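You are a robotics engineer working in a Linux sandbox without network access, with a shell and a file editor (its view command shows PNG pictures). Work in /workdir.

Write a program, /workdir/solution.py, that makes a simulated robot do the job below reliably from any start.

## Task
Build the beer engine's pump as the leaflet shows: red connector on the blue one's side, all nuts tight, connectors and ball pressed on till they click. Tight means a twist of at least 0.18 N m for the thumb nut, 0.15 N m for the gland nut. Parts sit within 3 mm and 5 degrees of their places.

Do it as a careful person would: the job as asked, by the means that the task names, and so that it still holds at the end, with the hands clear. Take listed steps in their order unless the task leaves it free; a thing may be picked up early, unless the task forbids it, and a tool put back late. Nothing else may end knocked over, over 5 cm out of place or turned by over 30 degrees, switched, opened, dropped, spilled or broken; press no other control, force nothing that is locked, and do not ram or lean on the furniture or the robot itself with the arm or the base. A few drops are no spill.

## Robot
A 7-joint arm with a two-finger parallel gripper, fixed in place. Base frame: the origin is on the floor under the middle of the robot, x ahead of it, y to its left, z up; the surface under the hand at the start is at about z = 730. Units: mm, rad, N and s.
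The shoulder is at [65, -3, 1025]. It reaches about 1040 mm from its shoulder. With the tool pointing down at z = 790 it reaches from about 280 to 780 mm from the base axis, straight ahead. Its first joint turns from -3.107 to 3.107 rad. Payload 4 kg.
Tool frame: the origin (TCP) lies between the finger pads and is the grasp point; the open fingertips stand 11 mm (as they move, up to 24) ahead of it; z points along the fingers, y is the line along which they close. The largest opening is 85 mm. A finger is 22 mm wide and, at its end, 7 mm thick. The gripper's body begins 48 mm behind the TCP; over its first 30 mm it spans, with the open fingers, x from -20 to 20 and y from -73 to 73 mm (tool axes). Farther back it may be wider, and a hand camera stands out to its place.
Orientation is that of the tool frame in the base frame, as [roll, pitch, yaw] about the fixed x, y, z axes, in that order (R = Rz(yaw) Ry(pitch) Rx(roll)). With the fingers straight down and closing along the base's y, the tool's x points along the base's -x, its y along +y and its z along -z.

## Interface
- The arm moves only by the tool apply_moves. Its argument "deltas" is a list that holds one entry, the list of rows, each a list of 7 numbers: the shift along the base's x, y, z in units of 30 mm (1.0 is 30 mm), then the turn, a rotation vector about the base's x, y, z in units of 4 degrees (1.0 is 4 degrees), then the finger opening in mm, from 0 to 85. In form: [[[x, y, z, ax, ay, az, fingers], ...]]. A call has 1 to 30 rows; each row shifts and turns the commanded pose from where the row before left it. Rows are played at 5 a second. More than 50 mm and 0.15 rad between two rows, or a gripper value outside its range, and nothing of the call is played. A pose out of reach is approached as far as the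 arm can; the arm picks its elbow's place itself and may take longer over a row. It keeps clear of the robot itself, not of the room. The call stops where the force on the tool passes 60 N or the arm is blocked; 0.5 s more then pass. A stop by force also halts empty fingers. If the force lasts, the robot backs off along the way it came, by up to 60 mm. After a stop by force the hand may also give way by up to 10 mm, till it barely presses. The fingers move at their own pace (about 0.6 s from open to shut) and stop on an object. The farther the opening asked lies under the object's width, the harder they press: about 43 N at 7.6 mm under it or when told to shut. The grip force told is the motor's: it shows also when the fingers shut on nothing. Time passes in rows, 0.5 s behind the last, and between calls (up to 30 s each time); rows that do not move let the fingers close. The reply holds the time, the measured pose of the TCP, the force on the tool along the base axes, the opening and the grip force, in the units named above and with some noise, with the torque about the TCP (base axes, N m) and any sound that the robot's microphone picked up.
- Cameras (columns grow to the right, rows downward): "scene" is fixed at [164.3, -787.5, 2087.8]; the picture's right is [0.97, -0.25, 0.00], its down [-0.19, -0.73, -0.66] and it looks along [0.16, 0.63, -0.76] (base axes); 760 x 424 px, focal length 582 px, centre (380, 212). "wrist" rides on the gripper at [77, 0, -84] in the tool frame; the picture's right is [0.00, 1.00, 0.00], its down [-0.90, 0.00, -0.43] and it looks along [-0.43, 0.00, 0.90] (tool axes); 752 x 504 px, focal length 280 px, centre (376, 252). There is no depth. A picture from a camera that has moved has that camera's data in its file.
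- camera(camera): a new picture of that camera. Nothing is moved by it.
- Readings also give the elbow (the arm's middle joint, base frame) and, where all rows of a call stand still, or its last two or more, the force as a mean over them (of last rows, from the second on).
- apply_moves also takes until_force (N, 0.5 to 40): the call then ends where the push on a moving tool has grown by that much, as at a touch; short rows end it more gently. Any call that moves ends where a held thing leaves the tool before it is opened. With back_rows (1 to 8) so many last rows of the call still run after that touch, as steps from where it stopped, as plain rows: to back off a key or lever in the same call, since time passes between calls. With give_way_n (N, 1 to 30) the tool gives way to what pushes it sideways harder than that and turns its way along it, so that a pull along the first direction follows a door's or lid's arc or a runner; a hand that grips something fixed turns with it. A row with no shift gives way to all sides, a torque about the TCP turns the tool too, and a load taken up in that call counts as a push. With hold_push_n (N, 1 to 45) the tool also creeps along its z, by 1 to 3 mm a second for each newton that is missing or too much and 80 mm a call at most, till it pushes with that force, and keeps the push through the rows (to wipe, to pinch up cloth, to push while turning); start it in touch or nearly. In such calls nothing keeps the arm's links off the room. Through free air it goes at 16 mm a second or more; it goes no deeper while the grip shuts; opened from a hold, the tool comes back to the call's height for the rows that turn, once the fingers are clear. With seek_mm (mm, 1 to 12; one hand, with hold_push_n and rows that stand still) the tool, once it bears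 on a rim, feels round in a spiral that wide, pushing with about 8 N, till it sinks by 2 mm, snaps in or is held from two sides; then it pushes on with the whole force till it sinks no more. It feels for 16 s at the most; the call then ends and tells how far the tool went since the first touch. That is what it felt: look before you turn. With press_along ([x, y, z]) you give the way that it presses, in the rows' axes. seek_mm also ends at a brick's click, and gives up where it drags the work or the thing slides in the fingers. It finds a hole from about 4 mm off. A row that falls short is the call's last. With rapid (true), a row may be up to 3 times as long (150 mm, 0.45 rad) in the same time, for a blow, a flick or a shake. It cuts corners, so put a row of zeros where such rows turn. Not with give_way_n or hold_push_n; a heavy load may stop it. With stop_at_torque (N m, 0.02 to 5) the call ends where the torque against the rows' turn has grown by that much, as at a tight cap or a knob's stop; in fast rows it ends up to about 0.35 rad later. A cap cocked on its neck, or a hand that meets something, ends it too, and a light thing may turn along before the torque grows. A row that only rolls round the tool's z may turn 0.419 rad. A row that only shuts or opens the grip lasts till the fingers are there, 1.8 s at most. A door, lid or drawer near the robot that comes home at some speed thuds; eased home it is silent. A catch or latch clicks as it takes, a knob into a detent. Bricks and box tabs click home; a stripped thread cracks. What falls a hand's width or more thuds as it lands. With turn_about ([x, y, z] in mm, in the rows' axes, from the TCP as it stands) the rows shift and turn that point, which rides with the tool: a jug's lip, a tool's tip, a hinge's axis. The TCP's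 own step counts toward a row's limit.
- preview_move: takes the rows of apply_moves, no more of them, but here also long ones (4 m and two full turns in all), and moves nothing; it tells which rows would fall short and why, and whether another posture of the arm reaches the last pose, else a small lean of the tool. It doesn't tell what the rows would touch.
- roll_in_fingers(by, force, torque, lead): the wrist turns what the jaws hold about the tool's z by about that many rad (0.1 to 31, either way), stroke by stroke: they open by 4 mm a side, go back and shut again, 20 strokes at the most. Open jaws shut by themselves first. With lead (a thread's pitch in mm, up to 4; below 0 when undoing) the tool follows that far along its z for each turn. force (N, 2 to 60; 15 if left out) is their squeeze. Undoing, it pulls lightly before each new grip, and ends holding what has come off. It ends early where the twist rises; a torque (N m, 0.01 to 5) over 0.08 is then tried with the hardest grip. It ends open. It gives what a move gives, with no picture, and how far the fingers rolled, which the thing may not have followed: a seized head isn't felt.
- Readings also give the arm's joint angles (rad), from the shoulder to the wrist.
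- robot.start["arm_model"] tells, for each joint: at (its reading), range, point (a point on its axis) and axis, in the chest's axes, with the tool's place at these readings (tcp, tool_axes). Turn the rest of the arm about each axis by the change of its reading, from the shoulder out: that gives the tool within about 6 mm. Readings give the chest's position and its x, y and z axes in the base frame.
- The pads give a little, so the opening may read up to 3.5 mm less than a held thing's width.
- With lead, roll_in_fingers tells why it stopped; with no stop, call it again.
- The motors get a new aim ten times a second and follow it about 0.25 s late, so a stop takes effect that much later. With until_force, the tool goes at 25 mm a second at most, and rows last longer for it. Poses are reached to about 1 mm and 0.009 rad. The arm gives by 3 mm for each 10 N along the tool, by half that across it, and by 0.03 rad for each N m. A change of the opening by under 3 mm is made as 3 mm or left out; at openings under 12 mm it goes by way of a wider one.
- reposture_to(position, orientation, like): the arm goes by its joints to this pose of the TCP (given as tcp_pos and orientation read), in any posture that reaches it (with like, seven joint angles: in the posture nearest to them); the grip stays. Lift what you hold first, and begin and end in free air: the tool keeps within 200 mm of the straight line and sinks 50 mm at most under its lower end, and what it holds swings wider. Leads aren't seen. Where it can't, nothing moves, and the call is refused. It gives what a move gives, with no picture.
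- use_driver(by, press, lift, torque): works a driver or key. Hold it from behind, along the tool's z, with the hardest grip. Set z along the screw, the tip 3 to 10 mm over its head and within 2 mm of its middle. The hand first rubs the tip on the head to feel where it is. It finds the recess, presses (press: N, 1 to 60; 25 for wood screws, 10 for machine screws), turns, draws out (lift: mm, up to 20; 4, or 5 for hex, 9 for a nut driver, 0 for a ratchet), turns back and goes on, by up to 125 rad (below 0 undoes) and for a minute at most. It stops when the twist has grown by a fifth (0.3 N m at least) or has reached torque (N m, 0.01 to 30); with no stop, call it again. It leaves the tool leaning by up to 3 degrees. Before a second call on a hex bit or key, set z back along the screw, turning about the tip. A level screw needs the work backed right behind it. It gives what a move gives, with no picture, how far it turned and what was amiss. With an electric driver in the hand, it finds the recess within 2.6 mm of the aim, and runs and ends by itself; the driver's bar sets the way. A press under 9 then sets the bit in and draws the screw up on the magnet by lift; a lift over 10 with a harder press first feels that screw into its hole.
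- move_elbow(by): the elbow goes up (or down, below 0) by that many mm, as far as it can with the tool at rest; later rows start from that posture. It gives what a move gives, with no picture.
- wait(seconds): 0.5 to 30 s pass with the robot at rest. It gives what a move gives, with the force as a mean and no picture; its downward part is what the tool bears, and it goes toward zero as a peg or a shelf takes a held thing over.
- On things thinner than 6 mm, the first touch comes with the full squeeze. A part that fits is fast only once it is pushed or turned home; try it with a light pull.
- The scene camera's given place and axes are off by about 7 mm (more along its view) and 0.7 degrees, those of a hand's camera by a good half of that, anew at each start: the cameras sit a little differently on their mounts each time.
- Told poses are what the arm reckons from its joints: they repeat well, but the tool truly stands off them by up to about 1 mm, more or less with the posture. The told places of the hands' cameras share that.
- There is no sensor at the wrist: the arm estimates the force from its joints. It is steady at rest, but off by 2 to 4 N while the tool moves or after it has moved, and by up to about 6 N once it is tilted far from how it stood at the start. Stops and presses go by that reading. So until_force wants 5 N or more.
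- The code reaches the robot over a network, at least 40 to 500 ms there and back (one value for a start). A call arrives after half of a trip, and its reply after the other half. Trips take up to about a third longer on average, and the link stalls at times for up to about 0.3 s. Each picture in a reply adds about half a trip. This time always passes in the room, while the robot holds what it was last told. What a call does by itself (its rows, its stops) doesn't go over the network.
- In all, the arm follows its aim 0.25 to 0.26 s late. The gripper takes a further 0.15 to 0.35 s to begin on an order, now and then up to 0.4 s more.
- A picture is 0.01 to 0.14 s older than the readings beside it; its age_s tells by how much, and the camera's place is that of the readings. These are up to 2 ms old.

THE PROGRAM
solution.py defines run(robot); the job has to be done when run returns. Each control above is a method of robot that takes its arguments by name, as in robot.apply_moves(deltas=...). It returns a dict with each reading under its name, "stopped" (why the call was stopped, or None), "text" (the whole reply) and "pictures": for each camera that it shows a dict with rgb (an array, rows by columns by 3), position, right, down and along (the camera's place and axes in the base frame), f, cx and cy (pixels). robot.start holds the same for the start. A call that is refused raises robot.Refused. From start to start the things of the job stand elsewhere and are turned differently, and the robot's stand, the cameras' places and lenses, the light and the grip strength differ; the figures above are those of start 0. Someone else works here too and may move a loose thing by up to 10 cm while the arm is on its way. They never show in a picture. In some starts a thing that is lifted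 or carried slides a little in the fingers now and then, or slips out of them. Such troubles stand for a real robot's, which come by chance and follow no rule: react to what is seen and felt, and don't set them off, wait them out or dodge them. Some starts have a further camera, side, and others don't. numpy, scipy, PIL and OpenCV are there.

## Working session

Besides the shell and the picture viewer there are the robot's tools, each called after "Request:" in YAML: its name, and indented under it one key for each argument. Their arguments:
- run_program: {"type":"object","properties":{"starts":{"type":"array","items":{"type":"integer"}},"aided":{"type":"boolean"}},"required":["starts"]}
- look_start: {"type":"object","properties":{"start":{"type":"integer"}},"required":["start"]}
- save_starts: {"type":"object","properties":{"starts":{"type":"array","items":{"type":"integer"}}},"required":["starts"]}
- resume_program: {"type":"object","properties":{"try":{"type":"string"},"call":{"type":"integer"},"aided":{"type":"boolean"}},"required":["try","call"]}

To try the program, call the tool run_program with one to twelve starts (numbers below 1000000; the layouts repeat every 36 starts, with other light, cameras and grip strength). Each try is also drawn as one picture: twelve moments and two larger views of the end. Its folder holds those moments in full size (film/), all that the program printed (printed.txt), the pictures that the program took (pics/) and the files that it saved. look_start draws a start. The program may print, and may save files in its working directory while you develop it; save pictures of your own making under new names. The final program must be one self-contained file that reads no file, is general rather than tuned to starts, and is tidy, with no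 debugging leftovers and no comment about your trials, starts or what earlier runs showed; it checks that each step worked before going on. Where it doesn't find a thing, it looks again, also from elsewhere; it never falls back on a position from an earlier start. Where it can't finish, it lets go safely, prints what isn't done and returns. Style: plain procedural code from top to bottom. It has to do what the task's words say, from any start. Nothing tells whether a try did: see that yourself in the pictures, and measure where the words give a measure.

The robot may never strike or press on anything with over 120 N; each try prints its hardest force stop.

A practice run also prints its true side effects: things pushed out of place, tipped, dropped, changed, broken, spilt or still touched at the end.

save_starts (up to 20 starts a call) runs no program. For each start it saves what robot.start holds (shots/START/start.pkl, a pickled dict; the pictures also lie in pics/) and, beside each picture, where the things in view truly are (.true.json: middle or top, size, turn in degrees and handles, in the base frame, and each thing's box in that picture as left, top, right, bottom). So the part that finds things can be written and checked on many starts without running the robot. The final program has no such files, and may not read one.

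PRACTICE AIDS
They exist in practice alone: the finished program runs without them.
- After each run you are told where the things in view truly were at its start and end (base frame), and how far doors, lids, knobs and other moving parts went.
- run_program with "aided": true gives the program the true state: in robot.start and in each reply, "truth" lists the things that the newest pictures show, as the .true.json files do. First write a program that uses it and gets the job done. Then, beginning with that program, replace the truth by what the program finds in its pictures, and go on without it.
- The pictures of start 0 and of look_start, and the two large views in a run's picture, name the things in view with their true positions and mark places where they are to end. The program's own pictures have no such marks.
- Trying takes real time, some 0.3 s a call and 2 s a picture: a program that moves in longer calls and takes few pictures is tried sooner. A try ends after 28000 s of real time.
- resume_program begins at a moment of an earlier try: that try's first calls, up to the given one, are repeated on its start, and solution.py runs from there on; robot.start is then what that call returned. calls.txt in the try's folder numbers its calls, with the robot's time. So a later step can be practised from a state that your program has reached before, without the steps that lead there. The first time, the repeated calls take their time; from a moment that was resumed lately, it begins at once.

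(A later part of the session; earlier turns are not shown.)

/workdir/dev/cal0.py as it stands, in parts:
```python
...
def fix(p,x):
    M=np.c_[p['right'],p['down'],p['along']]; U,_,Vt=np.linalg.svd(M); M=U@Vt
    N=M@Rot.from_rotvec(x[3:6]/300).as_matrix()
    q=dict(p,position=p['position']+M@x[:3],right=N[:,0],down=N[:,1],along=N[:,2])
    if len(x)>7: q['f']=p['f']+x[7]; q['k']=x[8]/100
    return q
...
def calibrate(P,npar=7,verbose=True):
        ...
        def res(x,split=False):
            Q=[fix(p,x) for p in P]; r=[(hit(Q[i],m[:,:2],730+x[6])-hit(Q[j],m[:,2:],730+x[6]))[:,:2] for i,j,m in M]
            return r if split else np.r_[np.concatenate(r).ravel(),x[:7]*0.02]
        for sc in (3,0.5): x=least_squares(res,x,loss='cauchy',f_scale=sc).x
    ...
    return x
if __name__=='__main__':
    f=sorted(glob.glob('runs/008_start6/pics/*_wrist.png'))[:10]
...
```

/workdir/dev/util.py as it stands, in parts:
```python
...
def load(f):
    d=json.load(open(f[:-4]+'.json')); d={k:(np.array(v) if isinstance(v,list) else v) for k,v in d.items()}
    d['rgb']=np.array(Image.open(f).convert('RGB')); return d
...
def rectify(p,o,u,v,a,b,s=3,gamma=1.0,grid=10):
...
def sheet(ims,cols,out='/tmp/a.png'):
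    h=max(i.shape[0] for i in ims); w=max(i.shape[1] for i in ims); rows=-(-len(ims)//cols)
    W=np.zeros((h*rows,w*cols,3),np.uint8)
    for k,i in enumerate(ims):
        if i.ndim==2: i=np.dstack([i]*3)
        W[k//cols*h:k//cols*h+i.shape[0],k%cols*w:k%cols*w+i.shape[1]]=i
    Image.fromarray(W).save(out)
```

Request:
run_program:
  starts: [12,13,14]
  aided: true

```text
start 12: the program ran to its end; ended at 157 s after 73 calls; force stops 0; side effects: none; picture: runs/009_start12/film.png
truly, at the start (base frame, mm): pump base middle [371.0, 462.0, 808.0], turned -129.0 degrees; foot valve middle [-10.0, 620.0, 743.0], turned -110.0 degrees; bottom seal middle [333.0, 744.0, 734.0], turned -124.0 degrees; pump barrel middle [272.0, 621.0, 777.0], turned -124.0 degrees; piston middle [158.0, 774.0, 810.0], turned -36.0 degrees; flap valve middle [109.0, 659.0, 736.0], turned 165.0 degrees; top seal middle [181.0, 488.0, 734.0], turned 72.0 degrees; top block middle [599.0, 385.0, 747.0], turned -163.0 degrees; gland seal middle [689.0, 229.0, 734.0], turned 31.0 degrees; thumb nut middle [211.0, 413.0, 737.0], turned 112.0 degrees; thumb nut middle [379.0, 227.0, 737.0], turned 12.0 degrees; thumb nut middle [244.0, 289.0, 737.0], turned -46.0 degrees; thumb nut middle [619.0, 144.0, 737.0], turned 18.0 degrees; gland nut middle [286.0, 341.0, 741.0], turned 141.0 degrees; rod ball middle [512.0, 210.0, 739.0], turned -118.0 degrees; inlet connector middle [350.0, 306.0, 739.0], turned 24.0 degrees
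truly, at the end (base frame, mm): pump base middle [371.0, 462.0, 808.0], turned -129.0 degrees; foot valve middle [-10.0, 620.0, 743.0], turned -110.0 degrees; bottom seal middle [333.0, 744.0, 734.0], turned -124.0 degrees; pump barrel middle [272.0, 621.0, 777.0], turned -124.0 degrees; piston middle [158.0, 774.0, 810.0], turned -36.0 degrees; top seal middle [181.0, 488.0, 734.0], turned 72.0 degrees; top block middle [601.0, 387.0, 747.0], turned -162.0 degrees; gland seal middle [689.0, 229.0, 734.0], turned 31.0 degrees; thumb nut middle [211.0, 413.0, 737.0], turned 112.0 degrees; thumb nut middle [379.0, 227.0, 737.0], turned 12.0 degrees; thumb nut middle [244.0, 289.0, 737.0], turned -46.0 degrees; thumb nut middle [619.0, 144.0, 737.0], turned 18.0 degrees; gland nut middle [287.0, 340.0, 741.0], turned 130.0 degrees; rod ball middle [513.0, 211.0, 739.0], turned -117.0 degrees; inlet connector middle [350.0, 306.0, 739.0], turned 24.0 degrees; outlet connector middle [570.0, 252.0, 739.0], turned 59.0 degrees
03] w 17.9 4.1 q [0.613, 1.089, -0.012, 0.878, 0.007, 1.166, 0.0]  ["joints allow a turn about the tool's z of: [3.491, -3.316]"]
flap valve grip t 67.7 [108.4, 659.9, 756.6] [3.14, 0.0, 1.739] F [-0.6, -0.3, 3.4] M [0.12, -0.03, 0.15] w 27.1 0.1 q [1.436, 1.136, -0.164, 0.899, 0.166, 1.117, 0.161]  ['mean force: [-0.39, -0.32, 2.58]', "joints allow a turn about the tool's z of: [3.665, -3.142]"]
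lifted t 69.3 [108.2, 658.6, 958.5] [-3.133, 0.002, 1.747] F [0.1, -0.6, -0.7] M [0.22, -0.02, 0.26] w 27.1 0.1 q [1.445, 0.979, -0.185, 0.579, 0.145, 1.595, 0.202]  ["joints allow a turn about the tool's z of: [3.491, -2.967]"]
refused it found no way there; nothing moved
back t 100.5 [109.2, 659.4, 756.6] [-3.141, -0.002, 1.745] F [-1.3, 0.9, 2.4] M [0.15, -0.16, 0.08] w 27.1 0.1 q [1.485, 1.126, -0.024, 0.908, 0.023, 1.107, 0.241]  ["joints allow a turn about the tool's z of: [3.665, -3.142]"]
gland nut grip t 111.2 [285.8, 341.2, 762.9] [3.138, 0.0, 1.993] F [-1.2, 0.2, -0.3] M [0.13, -0.25, 0.11] w 34.7 34.7 q [0.944, 0.682, -0.058, 1.986, 0.086, 0.473, 0.929]  ['mean force: [-1.13, 0.28, -0.3]', "joints allow a turn about the tool's z of: [5.236, -3.142]"]
lifted t 112.8 [285.4, 340.8, 960.4] [3.14, -0.009, 1.984] F [0.5, -0.1, -0.5] M [0.06, -0.12, 0.06] w 34.7 34.6 q [0.915, 0.323, -0.084, 1.761, 0.024, 1.052, 0.979]  ["joints allow a turn about the tool's z of: [5.236, -3.142]"]
refused it found no way there; nothing moved
back t 132.3 [285.9, 341.0, 763.8] [3.141, 0.004, 1.984] F [-1.5, -0.5, 0.8] M [0.16, -0.28, 0.12] w 34.0 31.8 q [0.965, 0.681, -0.026, 1.981, 0.04, 0.483, 0.963]  ["joints allow a turn about the tool's z of: [5.236, -3.142]"]
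rod ball grip t 145.7 [512.3, 209.4, 755.7] [-3.142, -0.003, -0.492] F [-1.2, -0.4, 0.3] M [0.14, -0.3, -0.01] w 20.7 44.2 q [0.7, 0.843, 0.431, 1.682, -0.487, 0.723, -0.518]  ['mean force: [-1.14, -0.23, 0.24]', "joints allow a turn about the tool's z of: [2.967, -4.887]"]
lifted t 147.4 [511.1, 210.3, 961.1] [-3.142, -0.002, -0.492] F [0.0, -0.4, -0.9] M [0.18, -0.05, 0.14] w 20.7 44.4 q [0.796, 0.552, 0.588, 1.466, -0.312, 1.216, -0.66]  ["joints allow a turn about the tool's z of: [2.967, -4.887]"]
refused it found no way there; nothing moved
refused it found no way there; nothing moved
back t 152.7 [513.4, 210.5, 757.0] [3.14, -0.003, -0.494] F [0.2, 0.5, -1.1] M [0.04, -0.01, 0.08] w 20.7 42.9 q [0.443, 0.813, 0.014, 1.665, -0.01, 0.663, -0.92]  ["joints allow a turn about the tool's z of: [2.967, -4.887]"]

start 13: the program ran to its end; ended at 194 s after 71 calls; force stops 0; side effects: none; picture: runs/009_start13/film.png
truly, at the start (base frame, mm): pump base middle [353.0, 294.0, 808.0], turned -46.0 degrees; foot valve middle [498.0, 595.0, 743.0], turned -128.0 degrees; bottom seal middle [140.0, 463.0, 734.0], turned 146.0 degrees; pump barrel middle [410.0, 432.0, 777.0], turned 20.0 degrees; piston middle [374.0, 504.0, 810.0], turned 154.0 degrees; flap valve middle [278.0, 391.0, 736.0], turned 128.0 degrees; top seal middle [29.0, 642.0, 734.0], turned 36.0 degrees; top block middle [550.0, 324.0, 747.0], turned -137.0 degrees; gland seal middle [636.0, 115.0, 734.0], turned -40.0 degrees; thumb nut middle [609.0, 533.0, 737.0], turned 101.0 degrees; thumb nut middle [530.0, 153.0, 737.0], turned 158.0 degrees; thumb nut middle [439.0, 213.0, 737.0], turned 54.0 degrees; thumb nut middle [700.0, 300.0, 737.0], turned 157.0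 degrees; gland nut middle [642.0, 9.0, 741.0], turned 37.0 degrees; rod ball middle [616.0, 385.0, 739.0], turned -27.0 degrees; inlet connector middle [464.0, 109.0, 739.0], turned -51.0 degrees
truly, at the end (base frame, mm): pump base middle [353.0, 294.0, 808.0], turned -46.0 degrees; foot valve middle [498.0, 595.0, 743.0], turned -128.0 degrees; bottom seal middle [140.0, 463.0, 734.0], turned 146.0 degrees; pump barrel middle [410.0, 432.0, 777.0], turned 20.0 degrees; piston middle [380.0, 514.0, 810.0], turned 158.0 degrees; flap valve middle [278.0, 391.0, 736.0], turned 128.0 degrees; top seal middle [23.0, 623.0, 734.0], turned -126.0 degrees; top block middle [550.0, 324.0, 747.0], turned -137.0 degrees; gland seal middle [636.0, 115.0, 734.0], turned -40.0 degrees; thumb nut middle [609.0, 533.0, 737.0], turned 101.0 degrees; thumb nut middle [530.0, 153.0, 737.0], turned 156.0 degrees; thumb nut middle [439.0, 213.0, 737.0], turned 54.0 degrees; thumb nut middle [700.0, 300.0, 737.0], turned 157.0 degrees; gland nut middle [642.0, 9.0, 741.0], turned 37.0 degrees; rod ball middle [616.0, 385.0, 739.0], turned -27.0 degrees; inlet connector middle [464.0, 109.0, 739.0], turned -51.0 degrees
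 at the shoulder); short by 3.0 mm and 0.087 rad)
joints allow a turn about the tool's z of: [3.316, -2.967]
chest position: [0.1, -0.1, 1024.7]
chest axes: [[1.0, 0.0, 0.0], [0.0, 1.0, 0.0], [0.0, 0.0, 1.0]]
piston grip t 60.3 [374.1, 503.8, 891.3] [-3.141, 0.0, 1.014] F [0.3, 0.4, -0.3] M [0.1, 0.15, 0.05] w 10.0 24.3 q [0.89, 0.819, -0.253, 1.145, 0.197, 1.201, -0.124]  ['mean force: [0.34, 0.38, -0.21]', "joints allow a turn about the tool's z of: [3.491, -3.665]"]
lifted t 61.8 [373.5, 504.0, 1000.7] [-3.141, 0.004, 1.014] F [0.4, -0.1, -3.3] M [0.11, 0.13, 0.08] w 10.0 24.6 q [0.904, 0.75, -0.26, 0.916, 0.176, 1.496, -0.096]  ["joints allow a turn about the tool's z of: [3.316, -3.491]"]
refused it found no way there; nothing moved
back t 81.2 [375.3, 506.0, 902.6] [-3.141, -0.008, 1.014] F [0.2, 0.2, 12.7] M [0.09, 0.11, 0.09] w 7.7 20.2 q [1.0, 0.791, -0.023, 1.133, 0.017, 1.21, -0.009]  ["joints allow a turn about the tool's z of: [3.491, -3.491]"]
thumb nut grip t 97.6 [528.9, 153.3, 759.9] [-3.136, 0.004, 0.319] F [0.9, 0.1, 0.3] M [0.23, 0.14, 0.07] w 25.7 35.1 q [0.38, 0.799, 0.112, 1.686, -0.136, 0.668, 0.124]  ['mean force: [0.92, 0.09, 0.26]', "joints allow a turn about the tool's z of: [4.014, -3.84]"]
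lifted t 100.2 [530.4, 152.6, 959.1] [3.135, -0.004, 0.309] F [0.9, 0.4, -0.9] M [0.01, 0.12, -0.01] w 25.7 34.7 q [0.408, 0.508, 0.147, 1.471, -0.07, 1.166, 0.058]  ["joints allow a turn about the tool's z of: [3.84, -3.84]"]
refused it found no way there; nothing moved
back t 123.6 [530.4, 152.9, 761.5] [-3.14, 0.0, 0.316] F [0.2, 1.0, -0.7] M [-0.13, 0.1, 0.13] w 25.2 35.1 q [0.305, 0.798, -0.007, 1.681, 0.005, 0.663, 0.002]  ["joints allow a turn about the tool's z of: [4.014, -3.84]"]
top seal grip t 141.9 [28.8, 641.8, 750.7] [3.142, -0.002, 1.623] F [1.3, 0.5, 3.4] M [-0.03, 0.04, 0.02] w 52.9 1.6 q [1.503, 1.108, -0.278, 1.016, 0.286, 1.051, -0.152]  ['mean force: [1.01, 0.34, 2.24]', "joints allow a turn about the tool's z of: [3.316, -3.491]"]
lifted t 143.8 [28.2, 641.0, 958.8] [-3.14, 0.004, 1.616] F [-0.6, 1.5, -1.9] M [-0.13, -0.18, -0.04] w 52.4 0.1 q [1.52, 0.918, -0.304, 0.724, 0.237, 1.525, -0.105]  ["joints allow a turn about the tool's z of: [3.142, -3.316]"]
refused it found no way there; nothing moved
back t 188.8 [26.2, 643.3, 758.7] [-3.131, 0.0, 1.628] F [-1.9, -2.9, 11.3] M [0.16, 0.39, 0.2] w 53.2 3.0 q [1.6, 1.08, -0.035, 1.007, 0.024, 1.054, -0.002]  ["joints allow a turn about the tool's z of: [3.316, -3.491]"]

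start 14: the program crashed; ended at 154 s after 84 calls; force stops 0; side effects: eng valve is still touched; picture: runs/009_start14/film.png
truly, at the start (base frame, mm): pump base middle [422.0, 297.0, 808.0], turned -138.0 degrees; foot valve middle [239.0, 310.0, 743.0], turned -80.0 degrees; bottom seal middle [196.0, 377.0, 734.0], turned -113.0 degrees; pump barrel middle [177.0, 536.0, 777.0], turned -95.0 degrees; piston middle [303.0, 356.0, 810.0], turned 139.0 degrees; flap valve middle [465.0, 450.0, 736.0], turned 105.0 degrees; top seal middle [592.0, 394.0, 734.0], turned -145.0 degrees; top block middle [575.0, 216.0, 747.0], turned 32.0 degrees; gland seal middle [504.0, 400.0, 734.0], turned -161.0 degrees; thumb nut middle [312.0, 243.0, 737.0], turned 41.0 degrees; thumb nut middle [861.0, 117.0, 737.0], turned -160.0 degrees; thumb nut middle [652.0, 105.0, 737.0], turned -163.0 degrees; thumb nut middle [625.0, 57.0, 737.0], turned -166.0 degrees; gland nut middle [634.0, 302.0, 741.0], turned -53.0 degrees; rod ball middle [408.0, 126.0, 739.0], turned 153.0 degrees; inlet connector middle [502.0, 75.0, 739.0], turned -118.0 degrees
truly, at the end (base frame, mm): pump base middle [422.0, 297.0, 808.0], turned -138.0 degrees; foot valve middle [407.0, -329.0, 1889.0], turned 164.0 degrees; top seal middle [592.0, 394.0, 734.0], turned -145.0 degrees; top block middle [575.0, 216.0, 747.0], turned 32.0 degrees; thumb nut middle [861.0, 117.0, 737.0], turned -160.0 degrees; thumb nut middle [652.0, 105.0, 737.0], turned -163.0 degrees; thumb nut middle [625.0, 57.0, 737.0], turned -166.0 degrees; gland nut middle [634.0, 302.0, 741.0], turned -53.0 degrees; rod ball middle [408.0, 126.0, 739.0], turned 153.0 degrees; inlet connector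 middle [502.0, 74.0, 739.0], turned -118.0 degrees; outlet connector middle [762.0, 73.0, 739.0], turned 147.0 degrees
.4 [502.2, 75.1, 756.3] [-3.133, -0.002, -0.492] F [-0.2, -0.7, 0.5] M [0.02, -0.04, 0.01] w 18.8 23.5 q [0.297, 0.745, 0.201, 1.864, -0.272, 0.553, -0.408]  ['mean force: [-0.16, -0.7, 0.44]', "joints allow a turn about the tool's z of: [3.316, -4.712]"]
lifted t 122.1 [501.5, 75.3, 959.6] [3.134, 0.003, -0.487] F [-1.7, -0.1, -0.9] M [-0.04, -0.14, -0.02] w 18.8 22.9 q [0.38, 0.417, 0.304, 1.63, -0.129, 1.121, -0.531]  ["joints allow a turn about the tool's z of: [3.491, -4.712]"]
refused it found no way there; nothing moved
refused it found no way there; nothing moved
back t 126.3 [502.9, 75.1, 757.3] [3.141, 0.0, -0.487] F [-1.4, -0.6, 0.9] M [0.03, -0.15, -0.05] w 18.8 23.7 q [0.173, 0.742, 0.01, 1.848, -0.012, 0.55, -0.641]  ["joints allow a turn about the tool's z of: [3.316, -4.712]"]
foot valve grip t 138.3 [239.2, 310.1, 771.4] [-3.141, -0.002, 1.306] F [-0.6, -0.2, 1.2] M [-0.12, -0.2, -0.09] w 16.0 20.9 q [0.82, 0.63, -0.307, 2.142, 0.445, 0.428, -0.173]  ['mean force: [-0.65, -0.14, 1.22]', "joints allow a turn about the tool's z of: [4.538, -4.014]"]
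lifted t 140.0 [239.9, 310.2, 960.4] [3.14, -0.005, 1.288] F [-0.5, 0.0, -0.6] M [0.01, 0.09, 0.02] w 16.0 20.8 q [0.607, 0.26, -0.538, 1.897, 0.157, 1.019, 0.079]  ["joints allow a turn about the tool's z of: [3.316, -4.189]"]
refused it found no way there; nothing moved
Traceback (most recent call last):
  File "solution.py", line 158, in run
    repost(robot,top+[0,0,60] if ik(top+[0,0,60],R) is not None else top,R); go(robot,p+[0,0,1],R,max(0,w-8)); show('back'); mv(robot,[[0]*6+[g]]); go(robot,top,R,g)
    ~~~~~~^^^^^^^^^^^^^^^^^^^^^^^^^^^^^^^^^^^^^^^^^^^^^^^^^^^^^^^^^^^^^^^^^
  File "solution.py", line 97, in repost
    return upd(robot.reposture_to(position=[float(v) for v in p],orientation=[float(v) for v in Rot.from_matrix(R).as_euler('xyz')],like=[float(v) for v in ik(p,R)]))
               ~~~~~~~~~~~~~~~~~~^^^^^^^^^^^^^^^^^^^^^^^^^^^^^^^^^^^^^^^^^^^^^^^^^^^^^^^^^^^^^^^^^^^^^^^^^^^^^^^^^^^^^^^^^^^^^^^^^^^^^^^^^^^^^^^^^^^^^^^^^^^^^^^^^^^^
Refused: it found no way there; nothing moved
```

```bash
cd /workdir; cut -c1-170 runs/009_start1*/printed.txt
```

```text
top block grip t 30.5 [599.3, 385.7, 776.4] [-3.14, -0.002, 0.616] F [-1.3, 0.8, 0.7] M [-0.01, -0.26, 0.08] w 23.7 17.1 q [0.649, 1.103, 0.082, 0.89, -0.082, 1.15, 0.038
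STOP stopped in row 5: the held thing left the tool; the commanded pose is now the measured one
lifted t 32.5 [598.8, 385.5, 959.4] [-3.141, 0.002, 0.623] F [-0.8, 0.7, -0.6] M [-0.06, -0.19, 0.31] w 20.5 0.0 q [0.639, 0.977, 0.08, 0.565, -0.066, 1.602, 0.028] stopp
refused it found no way there; nothing moved
back t 54.0 [600.9, 386.9, 788.9] [-3.138, -0.008, 0.621] F [-3.7, -1.3, 17.3] M [0.13, -0.32, -0.03] w 17.9 4.1 q [0.613, 1.089, -0.012, 0.878, 0.007, 1.166, 0.0]  ["joi
flap valve grip t 67.7 [108.4, 659.9, 756.6] [3.14, 0.0, 1.739] F [-0.6, -0.3, 3.4] M [0.12, -0.03, 0.15] w 27.1 0.1 q [1.436, 1.136, -0.164, 0.899, 0.166, 1.117, 0.161] 
lifted t 69.3 [108.2, 658.6, 958.5] [-3.133, 0.002, 1.747] F [0.1, -0.6, -0.7] M [0.22, -0.02, 0.26] w 27.1 0.1 q [1.445, 0.979, -0.185, 0.579, 0.145, 1.595, 0.202]  ["jo
refused it found no way there; nothing moved
back t 100.5 [109.2, 659.4, 756.6] [-3.141, -0.002, 1.745] F [-1.3, 0.9, 2.4] M [0.15, -0.16, 0.08] w 27.1 0.1 q [1.485, 1.126, -0.024, 0.908, 0.023, 1.107, 0.241]  ["joi
gland nut grip t 111.2 [285.8, 341.2, 762.9] [3.138, 0.0, 1.993] F [-1.2, 0.2, -0.3] M [0.13, -0.25, 0.11] w 34.7 34.7 q [0.944, 0.682, -0.058, 1.986, 0.086, 0.473, 0.929
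lifted t 112.8 [285.4, 340.8, 960.4] [3.14, -0.009, 1.984] F [0.5, -0.1, -0.5] M [0.06, -0.12, 0.06] w 34.7 34.6 q [0.915, 0.323, -0.084, 1.761, 0.024, 1.052, 0.979]  ["j
refused it found no way there; nothing moved
back t 132.3 [285.9, 341.0, 763.8] [3.141, 0.004, 1.984] F [-1.5, -0.5, 0.8] M [0.16, -0.28, 0.12] w 34.0 31.8 q [0.965, 0.681, -0.026, 1.981, 0.04, 0.483, 0.963]  ["join
rod ball grip t 145.7 [512.3, 209.4, 755.7] [-3.142, -0.003, -0.492] F [-1.2, -0.4, 0.3] M [0.14, -0.3, -0.01] w 20.7 44.2 q [0.7, 0.843, 0.431, 1.682, -0.487, 0.723, -0.
lifted t 147.4 [511.1, 210.3, 961.1] [-3.142, -0.002, -0.492] F [0.0, -0.4, -0.9] M [0.18, -0.05, 0.14] w 20.7 44.4 q [0.796, 0.552, 0.588, 1.466, -0.312, 1.216, -0.66]  
refused it found no way there; nothing moved
refused it found no way there; nothing moved
back t 152.7 [513.4, 210.5, 757.0] [3.14, -0.003, -0.494] F [0.2, 0.5, -1.1] M [0.04, -0.01, 0.08] w 20.7 42.9 q [0.443, 0.813, 0.014, 1.665, -0.01, 0.663, -0.92]  ["join
SHORT [392.76466605 254.43365417 960.        ] time: 34.9
tcp_pos: [352.0, 300.6, 961.0]
orientation: [3.136, 0.796, 0.932]
wrist_force: [2.3, 0.0, -0.5]
moment: [-0.16, 0.11, -0.36]
gripper_width: 85.2
grip_force: 0.1
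joint angles: [0.864, 0.937, 0.045, 0.942, 0.052, 2.053, 0.117]
elbow: [285.1, 254.0, 1274.1]
out of reach, approached as far as the arm can: row 13 (row 13: joint 6 at its end (1 is at the shoulder); short by 3.0 mm and 0.087 rad)
joints allow a turn about the tool's z of: [3.316, -2.967]
chest position: [0.1, -0.1, 1024.7]
chest axes: [[1.0, 0.0, 0.0], [0.0, 1.0, 0.0], [0.0, 0.0, 1.0]]
piston grip t 60.3 [374.1, 503.8, 891.3] [-3.141, 0.0, 1.014] F [0.3, 0.4, -0.3] M [0.1, 0.15, 0.05] w 10.0 24.3 q [0.89, 0.819, -0.253, 1.145, 0.197, 1.201, -0.124]  ['m
lifted t 61.8 [373.5, 504.0, 1000.7] [-3.141, 0.004, 1.014] F [0.4, -0.1, -3.3] M [0.11, 0.13, 0.08] w 10.0 24.6 q [0.904, 0.75, -0.26, 0.916, 0.176, 1.496, -0.096]  ["jo
refused it found no way there; nothing moved
back t 81.2 [375.3, 506.0, 902.6] [-3.141, -0.008, 1.014] F [0.2, 0.2, 12.7] M [0.09, 0.11, 0.09] w 7.7 20.2 q [1.0, 0.791, -0.023, 1.133, 0.017, 1.21, -0.009]  ["joints 
thumb nut grip t 97.6 [528.9, 153.3, 759.9] [-3.136, 0.004, 0.319] F [0.9, 0.1, 0.3] M [0.23, 0.14, 0.07] w 25.7 35.1 q [0.38, 0.799, 0.112, 1.686, -0.136, 0.668, 0.124] 
lifted t 100.2 [530.4, 152.6, 959.1] [3.135, -0.004, 0.309] F [0.9, 0.4, -0.9] M [0.01, 0.12, -0.01] w 25.7 34.7 q [0.408, 0.508, 0.147, 1.471, -0.07, 1.166, 0.058]  ["jo
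refused it found no way there; nothing moved
back t 123.6 [530.4, 152.9, 761.5] [-3.14, 0.0, 0.316] F [0.2, 1.0, -0.7] M [-0.13, 0.1, 0.13] w 25.2 35.1 q [0.305, 0.798, -0.007, 1.681, 0.005, 0.663, 0.002]  ["joints 
top seal grip t 141.9 [28.8, 641.8, 750.7] [3.142, -0.002, 1.623] F [1.3, 0.5, 3.4] M [-0.03, 0.04, 0.02] w 52.9 1.6 q [1.503, 1.108, -0.278, 1.016, 0.286, 1.051, -0.152]
lifted t 143.8 [28.2, 641.0, 958.8] [-3.14, 0.004, 1.616] F [-0.6, 1.5, -1.9] M [-0.13, -0.18, -0.04] w 52.4 0.1 q [1.52, 0.918, -0.304, 0.724, 0.237, 1.525, -0.105]  ["j
refused it found no way there; nothing moved
back t 188.8 [26.2, 643.3, 758.7] [-3.131, 0.0, 1.628] F [-1.9, -2.9, 11.3] M [0.16, 0.39, 0.2] w 53.2 3.0 q [1.6, 1.08, -0.035, 1.007, 0.024, 1.054, -0.002]  ["joints al
bottom seal grip t 30.8 [196.3, 377.0, 751.7] [3.141, 0.0, 1.967] F [-1.1, 0.1, -0.1] M [-0.01, -0.17, -0.07] w 50.8 1.5 q [1.065, 0.716, -0.223, 2.009, 0.34, 0.452, 0.42
lifted t 32.5 [194.9, 376.2, 959.4] [3.136, -0.003, 1.979] F [-2.2, -1.5, 1.0] M [0.23, -0.33, -0.09] w 50.0 0.1 q [0.909, 0.337, -0.415, 1.78, 0.155, 1.051, 0.597]  ["jo
refused it found no way there; nothing moved
back t 52.8 [195.9, 376.8, 752.1] [3.14, 0.0, 1.974] F [-0.1, 1.0, -0.7] M [-0.27, 0.1, 0.0] w 50.0 0.0 q [1.213, 0.696, -0.014, 2.018, 0.024, 0.426, 0.73]  ["joints allo
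pump barrel grip t 63.4 [176.8, 535.2, 825.5] [3.142, 0.0, 1.36] F [-1.2, -0.6, 2.3] M [-0.06, -0.2, -0.11] w 50.5 29.1 q [1.415, 0.78, 0.108, 1.438, -0.094, 0.929, 0.079
lifted t 64.7 [176.6, 535.6, 959.7] [3.141, 0.0, 1.358] F [-1.0, 1.2, 0.4] M [-0.27, -0.16, -0.05] w 50.5 28.9 q [1.41, 0.63, 0.103, 1.25, -0.065, 1.264, 0.051]  ["joints
refused it found no way there; nothing moved
back t 88.1 [177.4, 536.2, 826.3] [3.142, -0.002, 1.358] F [-0.1, -0.8, 1.0] M [0.11, 0.12, -0.02] w 50.5 29.8 q [1.337, 0.782, -0.026, 1.429, 0.024, 0.93, -0.014]  ["joi
gland seal grip t 100.7 [503.7, 400.3, 755.8] [3.14, 0.003, 0.736] F [-1.7, 0.6, 1.3] M [-0.26, -0.43, 0.07] w 15.5 10.8 q [0.794, 0.983, 0.12, 1.25, -0.124, 0.92, 0.087]
lifted t 102.4 [504.0, 399.4, 959.4] [3.14, 0.005, 0.735] F [-0.2, 1.0, 1.0] M [-0.22, 0.03, -0.03] w 15.5 11.1 q [0.787, 0.761, 0.124, 1.005, -0.086, 1.386, 0.056]  ["jo
refused it found no way there; nothing moved
refused it found no way there; nothing moved
back t 107.3 [503.6, 398.9, 756.6] [-3.138, -0.007, 0.728] F [-1.4, 0.8, 0.4] M [-0.2, -0.26, 0.03] w 15.5 10.9 q [0.721, 0.976, -0.016, 1.265, 0.014, 0.895, -0.01]  ["jo
inlet connector grip t 120.4 [502.2, 75.1, 756.3] [-3.133, -0.002, -0.492] F [-0.2, -0.7, 0.5] M [0.02, -0.04, 0.01] w 18.8 23.5 q [0.297, 0.745, 0.201, 1.864, -0.272, 0.
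lifted t 122.1 [501.5, 75.3, 959.6] [3.134, 0.003, -0.487] F [-1.7, -0.1, -0.9] M [-0.04, -0.14, -0.02] w 18.8 22.9 q [0.38, 0.417, 0.304, 1.63, -0.129, 1.121, -0.531]  [
refused it found no way there; nothing moved
refused it found no way there; nothing moved
back t 126.3 [502.9, 75.1, 757.3] [3.141, 0.0, -0.487] F [-1.4, -0.6, 0.9] M [0.03, -0.15, -0.05] w 18.8 23.7 q [0.173, 0.742, 0.01, 1.848, -0.012, 0.55, -0.641]  ["joint
foot valve grip t 138.3 [239.2, 310.1, 771.4] [-3.141, -0.002, 1.306] F [-0.6, -0.2, 1.2] M [-0.12, -0.2, -0.09] w 16.0 20.9 q [0.82, 0.63, -0.307, 2.142, 0.445, 0.428, -
lifted t 140.0 [239.9, 310.2, 960.4] [3.14, -0.005, 1.288] F [-0.5, 0.0, -0.6] M [0.01, 0.09, 0.02] w 16.0 20.8 q [0.607, 0.26, -0.538, 1.897, 0.157, 1.019, 0.079]  ["joi
refused it found no way there; nothing moved
Traceback (most recent call last):
  File "solution.py", line 158, in run
    repost(robot,top+[0,0,60] if ik(top+[0,0,60],R) is not None else top,R); go(robot,p+[0,0,1],R,max(0,w-8)); show('back'); mv(robot,[[0]*6+[g]]); go(robot,top,R,g)
    ~~~~~~^^^^^^^^^^^^^^^^^^^^^^^^^^^^^^^^^^^^^^^^^^^^^^^^^^^^^^^^^^^^^^^^^
  File "solution.py", line 97, in repost
    return upd(robot.reposture_to(position=[float(v) for v in p],orientation=[float(v) for v in Rot.from_matrix(R).as_euler('xyz')],like=[float(v) for v in ik(p,R)]))
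               ~~~~~~~~~~~~~~~~~~^^^^^^^^^^^^^^^^^^^^^^^^^^^^^^^^^^^^^^^^^^^^^^^^^^^^^^^^^^^^^^^^^^^^^^^^^^^^^^^^^^^^^^^^^^^^^^^^^^^^^^^^^^^^^^^^^^^^^^^^^^^^^^^^^^^^
Refused: it found no way there; nothing moved
```

```bash
cd /workdir; cat > dev/v1.py <<'E'
import sys; sys.path.insert(0,'dev')
from util import *
def logged(d):
    L=json.load(open(d+'/log.json'))['log']
    f=[x for x in sorted(glob.glob(d+'/pics/*.png')) if not x.split('/')[-1].startswith('000')]
    assert len(f)==len(L),(len(f),len(L)); return list(zip(f,L))
if __name__=='__main__':
  ims=[]
  for s in (12,13,14):
    for f,l in logged(f'runs/009_start{s}'):
        if 'show' in l[0]:
            im=load(f)['rgb'][40:400,100:620].copy(); im=(255*(im/255.)**0.7).astype(np.uint8); cv2.putText(im,l[0],(5,15),0,.5,(255,0,0)); ims.append(im)
  sheet(ims,3)
E
python3 dev/v1.py
```

```text
(no output)
```

View /tmp/a.png

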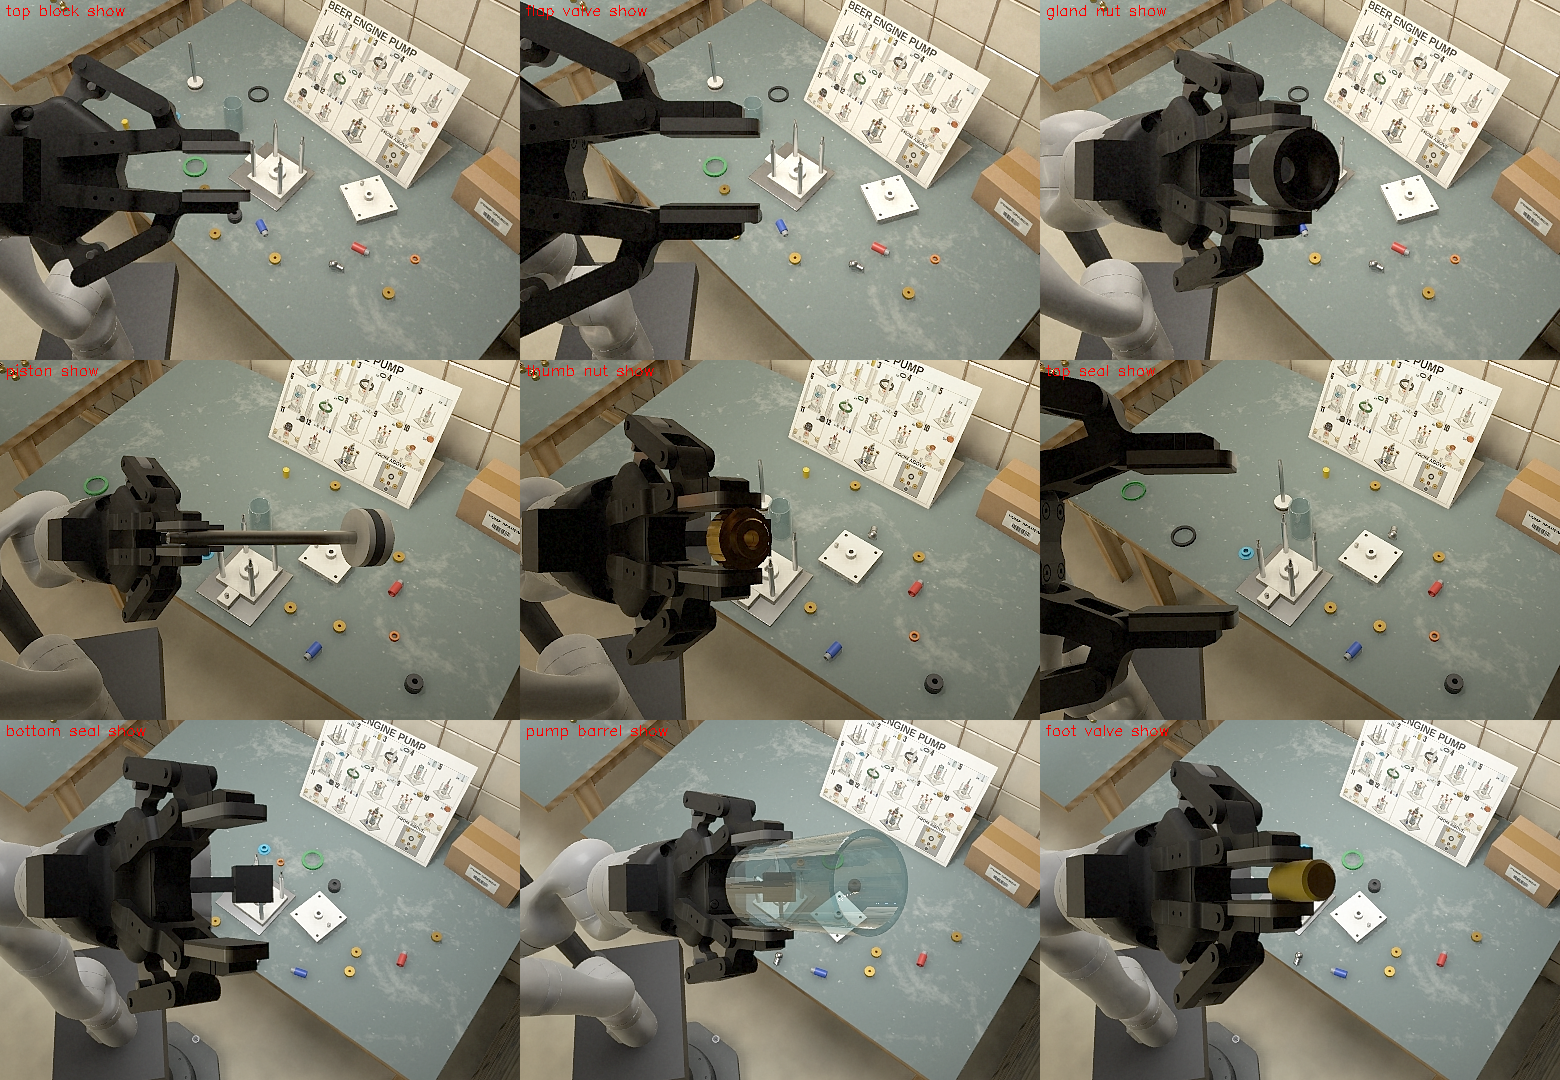

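```bash
cd /workdir; cat > dev/v2.py <<'E'
from v1 import *
ims=[]
for s in (12,13,14):
    for f,l in logged(f'runs/009_start{s}'):
        if l[0].split()[-1] in('at','held'):
            im=load(f)['rgb'][170:400,236:516].copy(); im=(255*(im/255.)**0.7).astype(np.uint8); cv2.putText(im,l[0],(5,15),0,.5,(255,0,0)); ims.append(im)
sheet(ims,6)
E
python3 dev/v2.py
```

```text
(no output)
```

View /tmp/a.png

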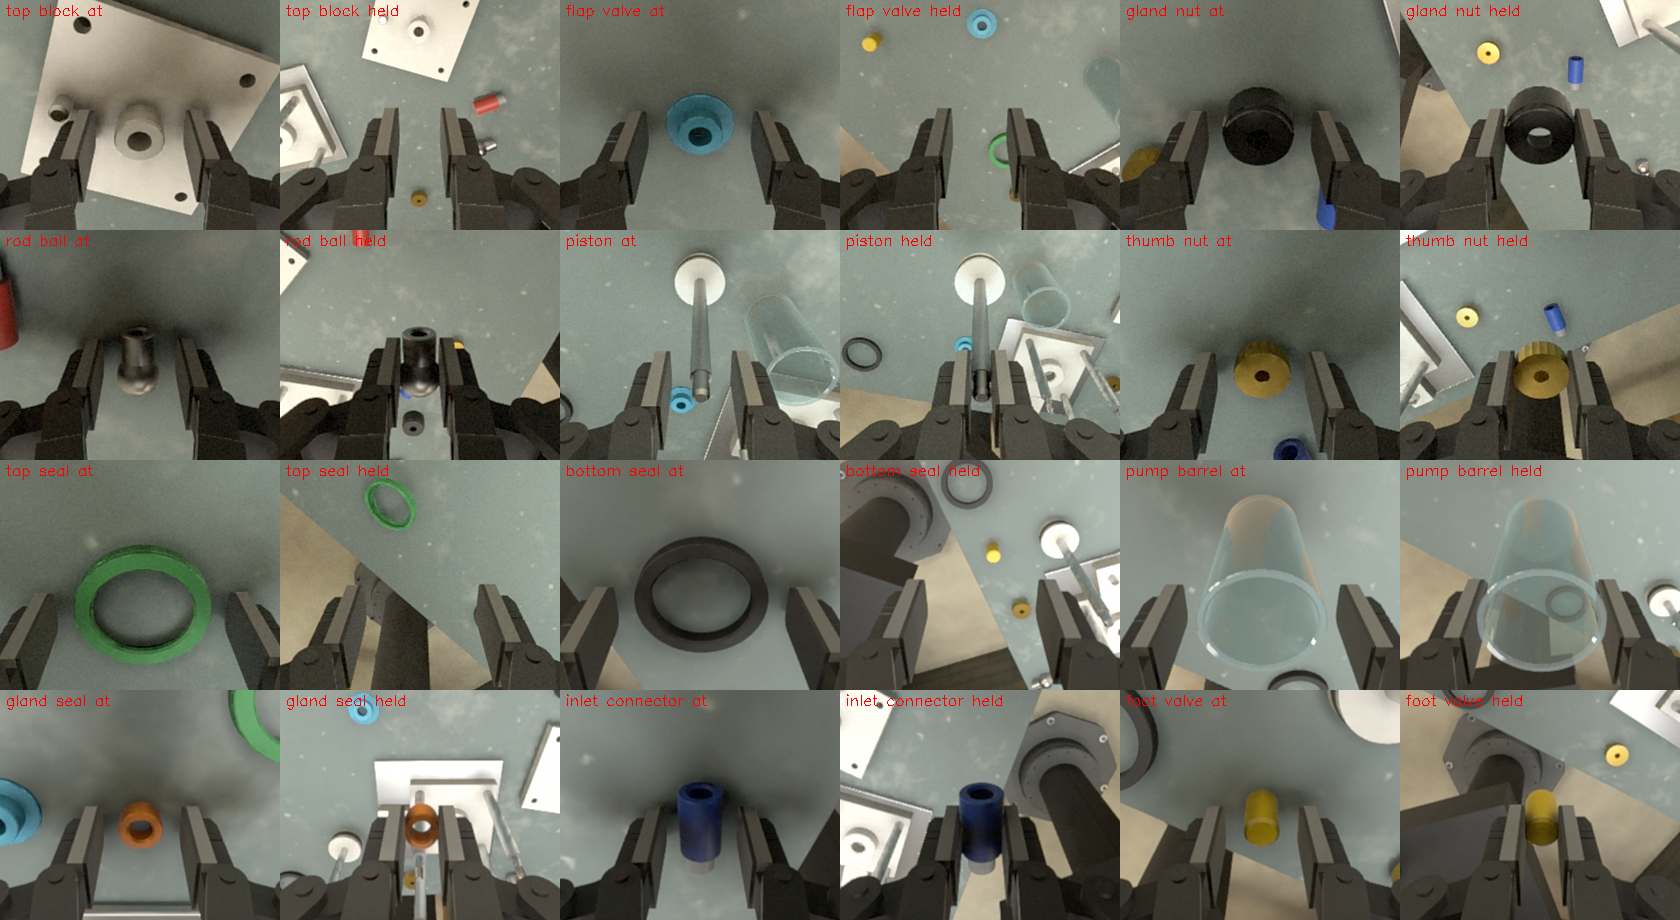

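```bash
cd /workdir; cat > dev/v3.py <<'E'
from v1 import *
from cal0 import *
import pickle
for s in (12,13,14):
    L=logged(f'runs/009_start{s}')
    P=[load(f'runs/009_start{s}/pics/000_wrist.png')]+[load(f) for f,l in L if l[0]=='cal' or l[0].endswith('above')]
    x=calibrate(P,7,False); print(s,x); pickle.dump(x,open(f'dev/cal{s}.pkl','wb'))
L=logged('runs/009_start13'); x=pickle.load(open('dev/cal13.pkl','rb'))
B=[fix(load(f),x) for f,l in L if l[0] in('cal','base')]
sheet([p['rgb'] for p in B[3:]],2)
E
sed -i 's/x\[:7\]\*0.02\]/x[:6]*0.02,x[6:7]*3]/' dev/cal0.py; python3 dev/v3.py
```

```text
12 [ -0.793   2.077 -10.994   0.016   1.323  -0.091  -0.27 ]
13 [-0.349 -3.188 -3.536  0.056  0.699  2.1    0.261]
14 [-0.35  -0.512  0.348  0.06  -1.551  0.303 -0.074]
```

View /tmp/a.png

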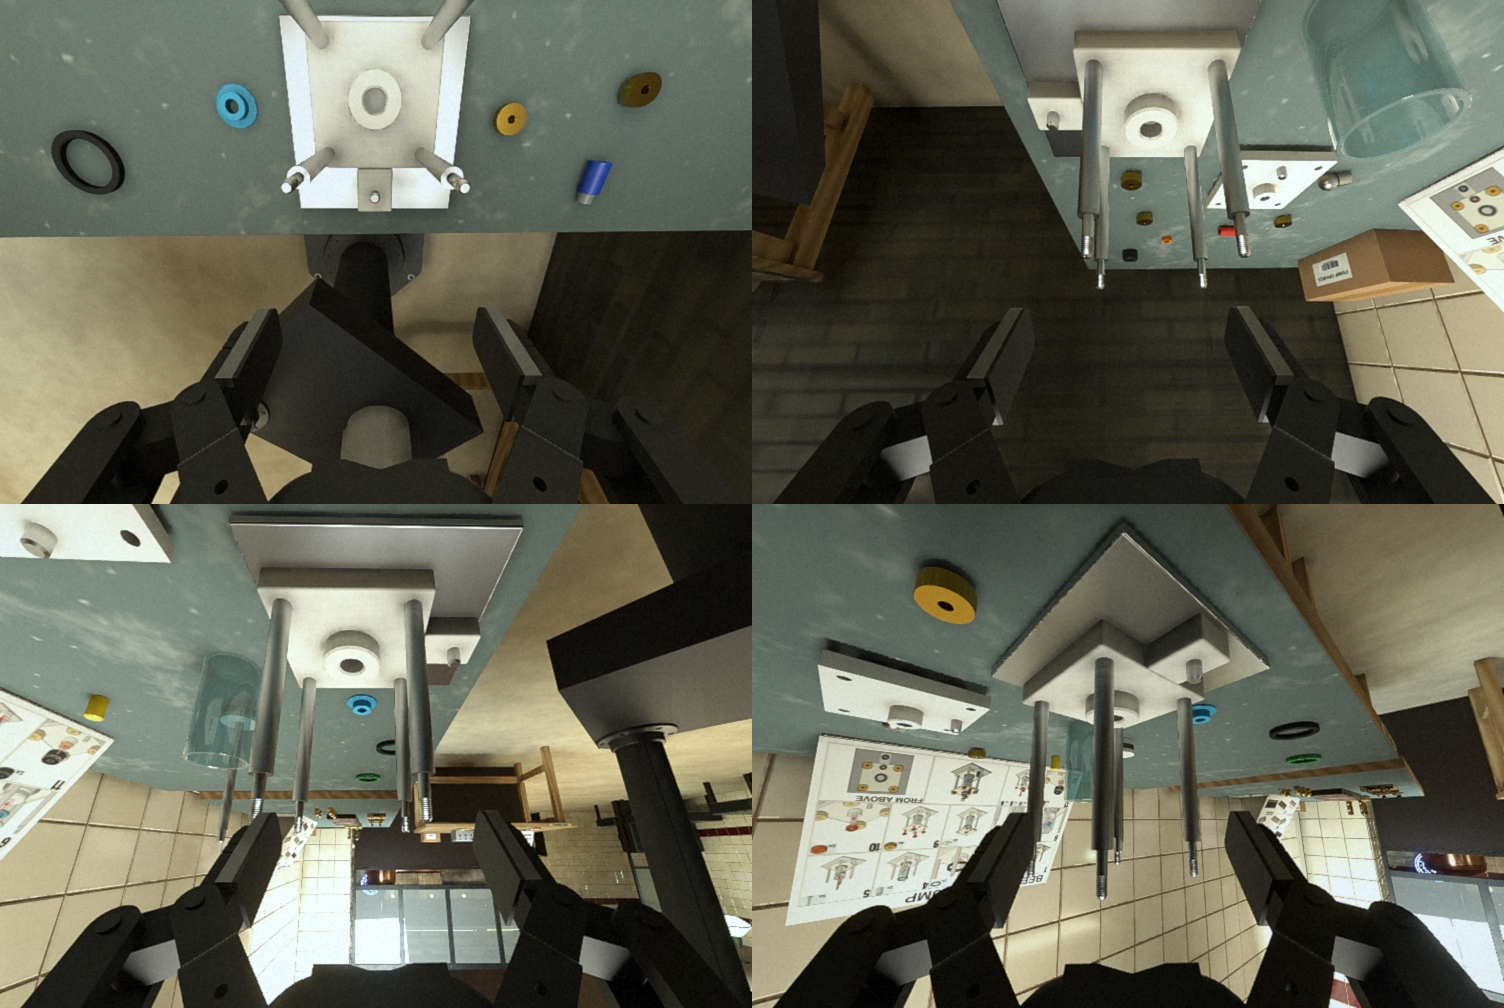

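```bash
cd /workdir; cat > dev/v4.py <<'E'
from v1 import *
from cal0 import *
import pickle
L=logged('runs/009_start13'); x=pickle.load(open('dev/cal13.pkl','rb'))
B=[fix(load(f),x) for f,l in L if l[0] in('cal','base')]
for b in B: b['cx']-=.5; b['cy']-=.5
def tri(obs):
    A=np.zeros((3,3)); b=np.zeros(3); D=[]
    for i,u,v in obs:
        p=B[i]; d=p['along']+p['right']*(u-p['cx'])/p['f']+p['down']*(v-p['cy'])/p['f']; d/=np.linalg.norm(d); M=np.eye(3)-np.outer(d,d); A+=M; b+=M@p['position']; D.append((M,p['position']))
    X=np.linalg.solve(A,b); return X,max(np.linalg.norm(M@(X-o)) for M,o in D)
Rb=Rot.from_euler('z',-46,degrees=True).as_matrix(); c=np.array([353,294,730.])
def loc(o): X,e=tri(o); return Rb.T@(X-c),round(e,1)
if __name__=='__main__':
  print('hole',loc([(3,375,99),(4,1151-752,129),(5,351,666-504)]))
  print('nipple',loc([(3,374.5,196.5),(4,1051.5-752,127),(5,453,661-504),(6,1194-752,678-504)]))
  print('rod',loc([(3,286,187),(4,1087-752,254)]),loc([(3,463.5,187),(5,424,827-504),(6,1102-752,895-504)]))
  print('blk',loc([(5,258,586-504),(6,1022-752,692-504)]),loc([(5,436,587-504),(6,1103-752,644-504)]))
  print('plate',loc([(5,522,527-504),(6,1123-752,533-504),(3,450,208)]),loc([(5,231,525-504),(6,993-752,674-504)]))
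  o=c+Rb@[0,12.5,0]
  ims=[rectify(B[3],o+[0,0,z],Rb[:,0],-Rb[:,1],(-80,80),(-70,95),4,grid=5) for z in (24,36)]
  ims+=[rectify(B[5],o+Rb[:,0]*40,Rb[:,1],[0,0,-1],(-95,65),(-162,3),4,grid=5),rectify(B[5],o,Rb[:,1],[0,0,-1],(-95,65),(-162,3),4,grid=5)]
  sheet(ims,2)
E
python3 dev/v4.py
```

```text
hole (array([ 0.492, 18.732, 39.781]), np.float64(0.7))
nipple (array([  1.229, -57.66 ,  36.078]), np.float64(1.0))
rod (array([-39.708, -21.787, 154.315]), np.float64(0.3)) (array([ 39.275, -21.179, 156.409]), np.float64(1.9))
blk (array([49.455, 70.836, 17.43 ]), np.float64(2.5)) (array([ 51.693, -34.128,  24.251]), np.float64(1.1))
plate (array([ 76.024, -75.486,   8.837]), np.float64(1.5)) (array([72.333, 77.627,  5.237]), np.float64(0.4))
```

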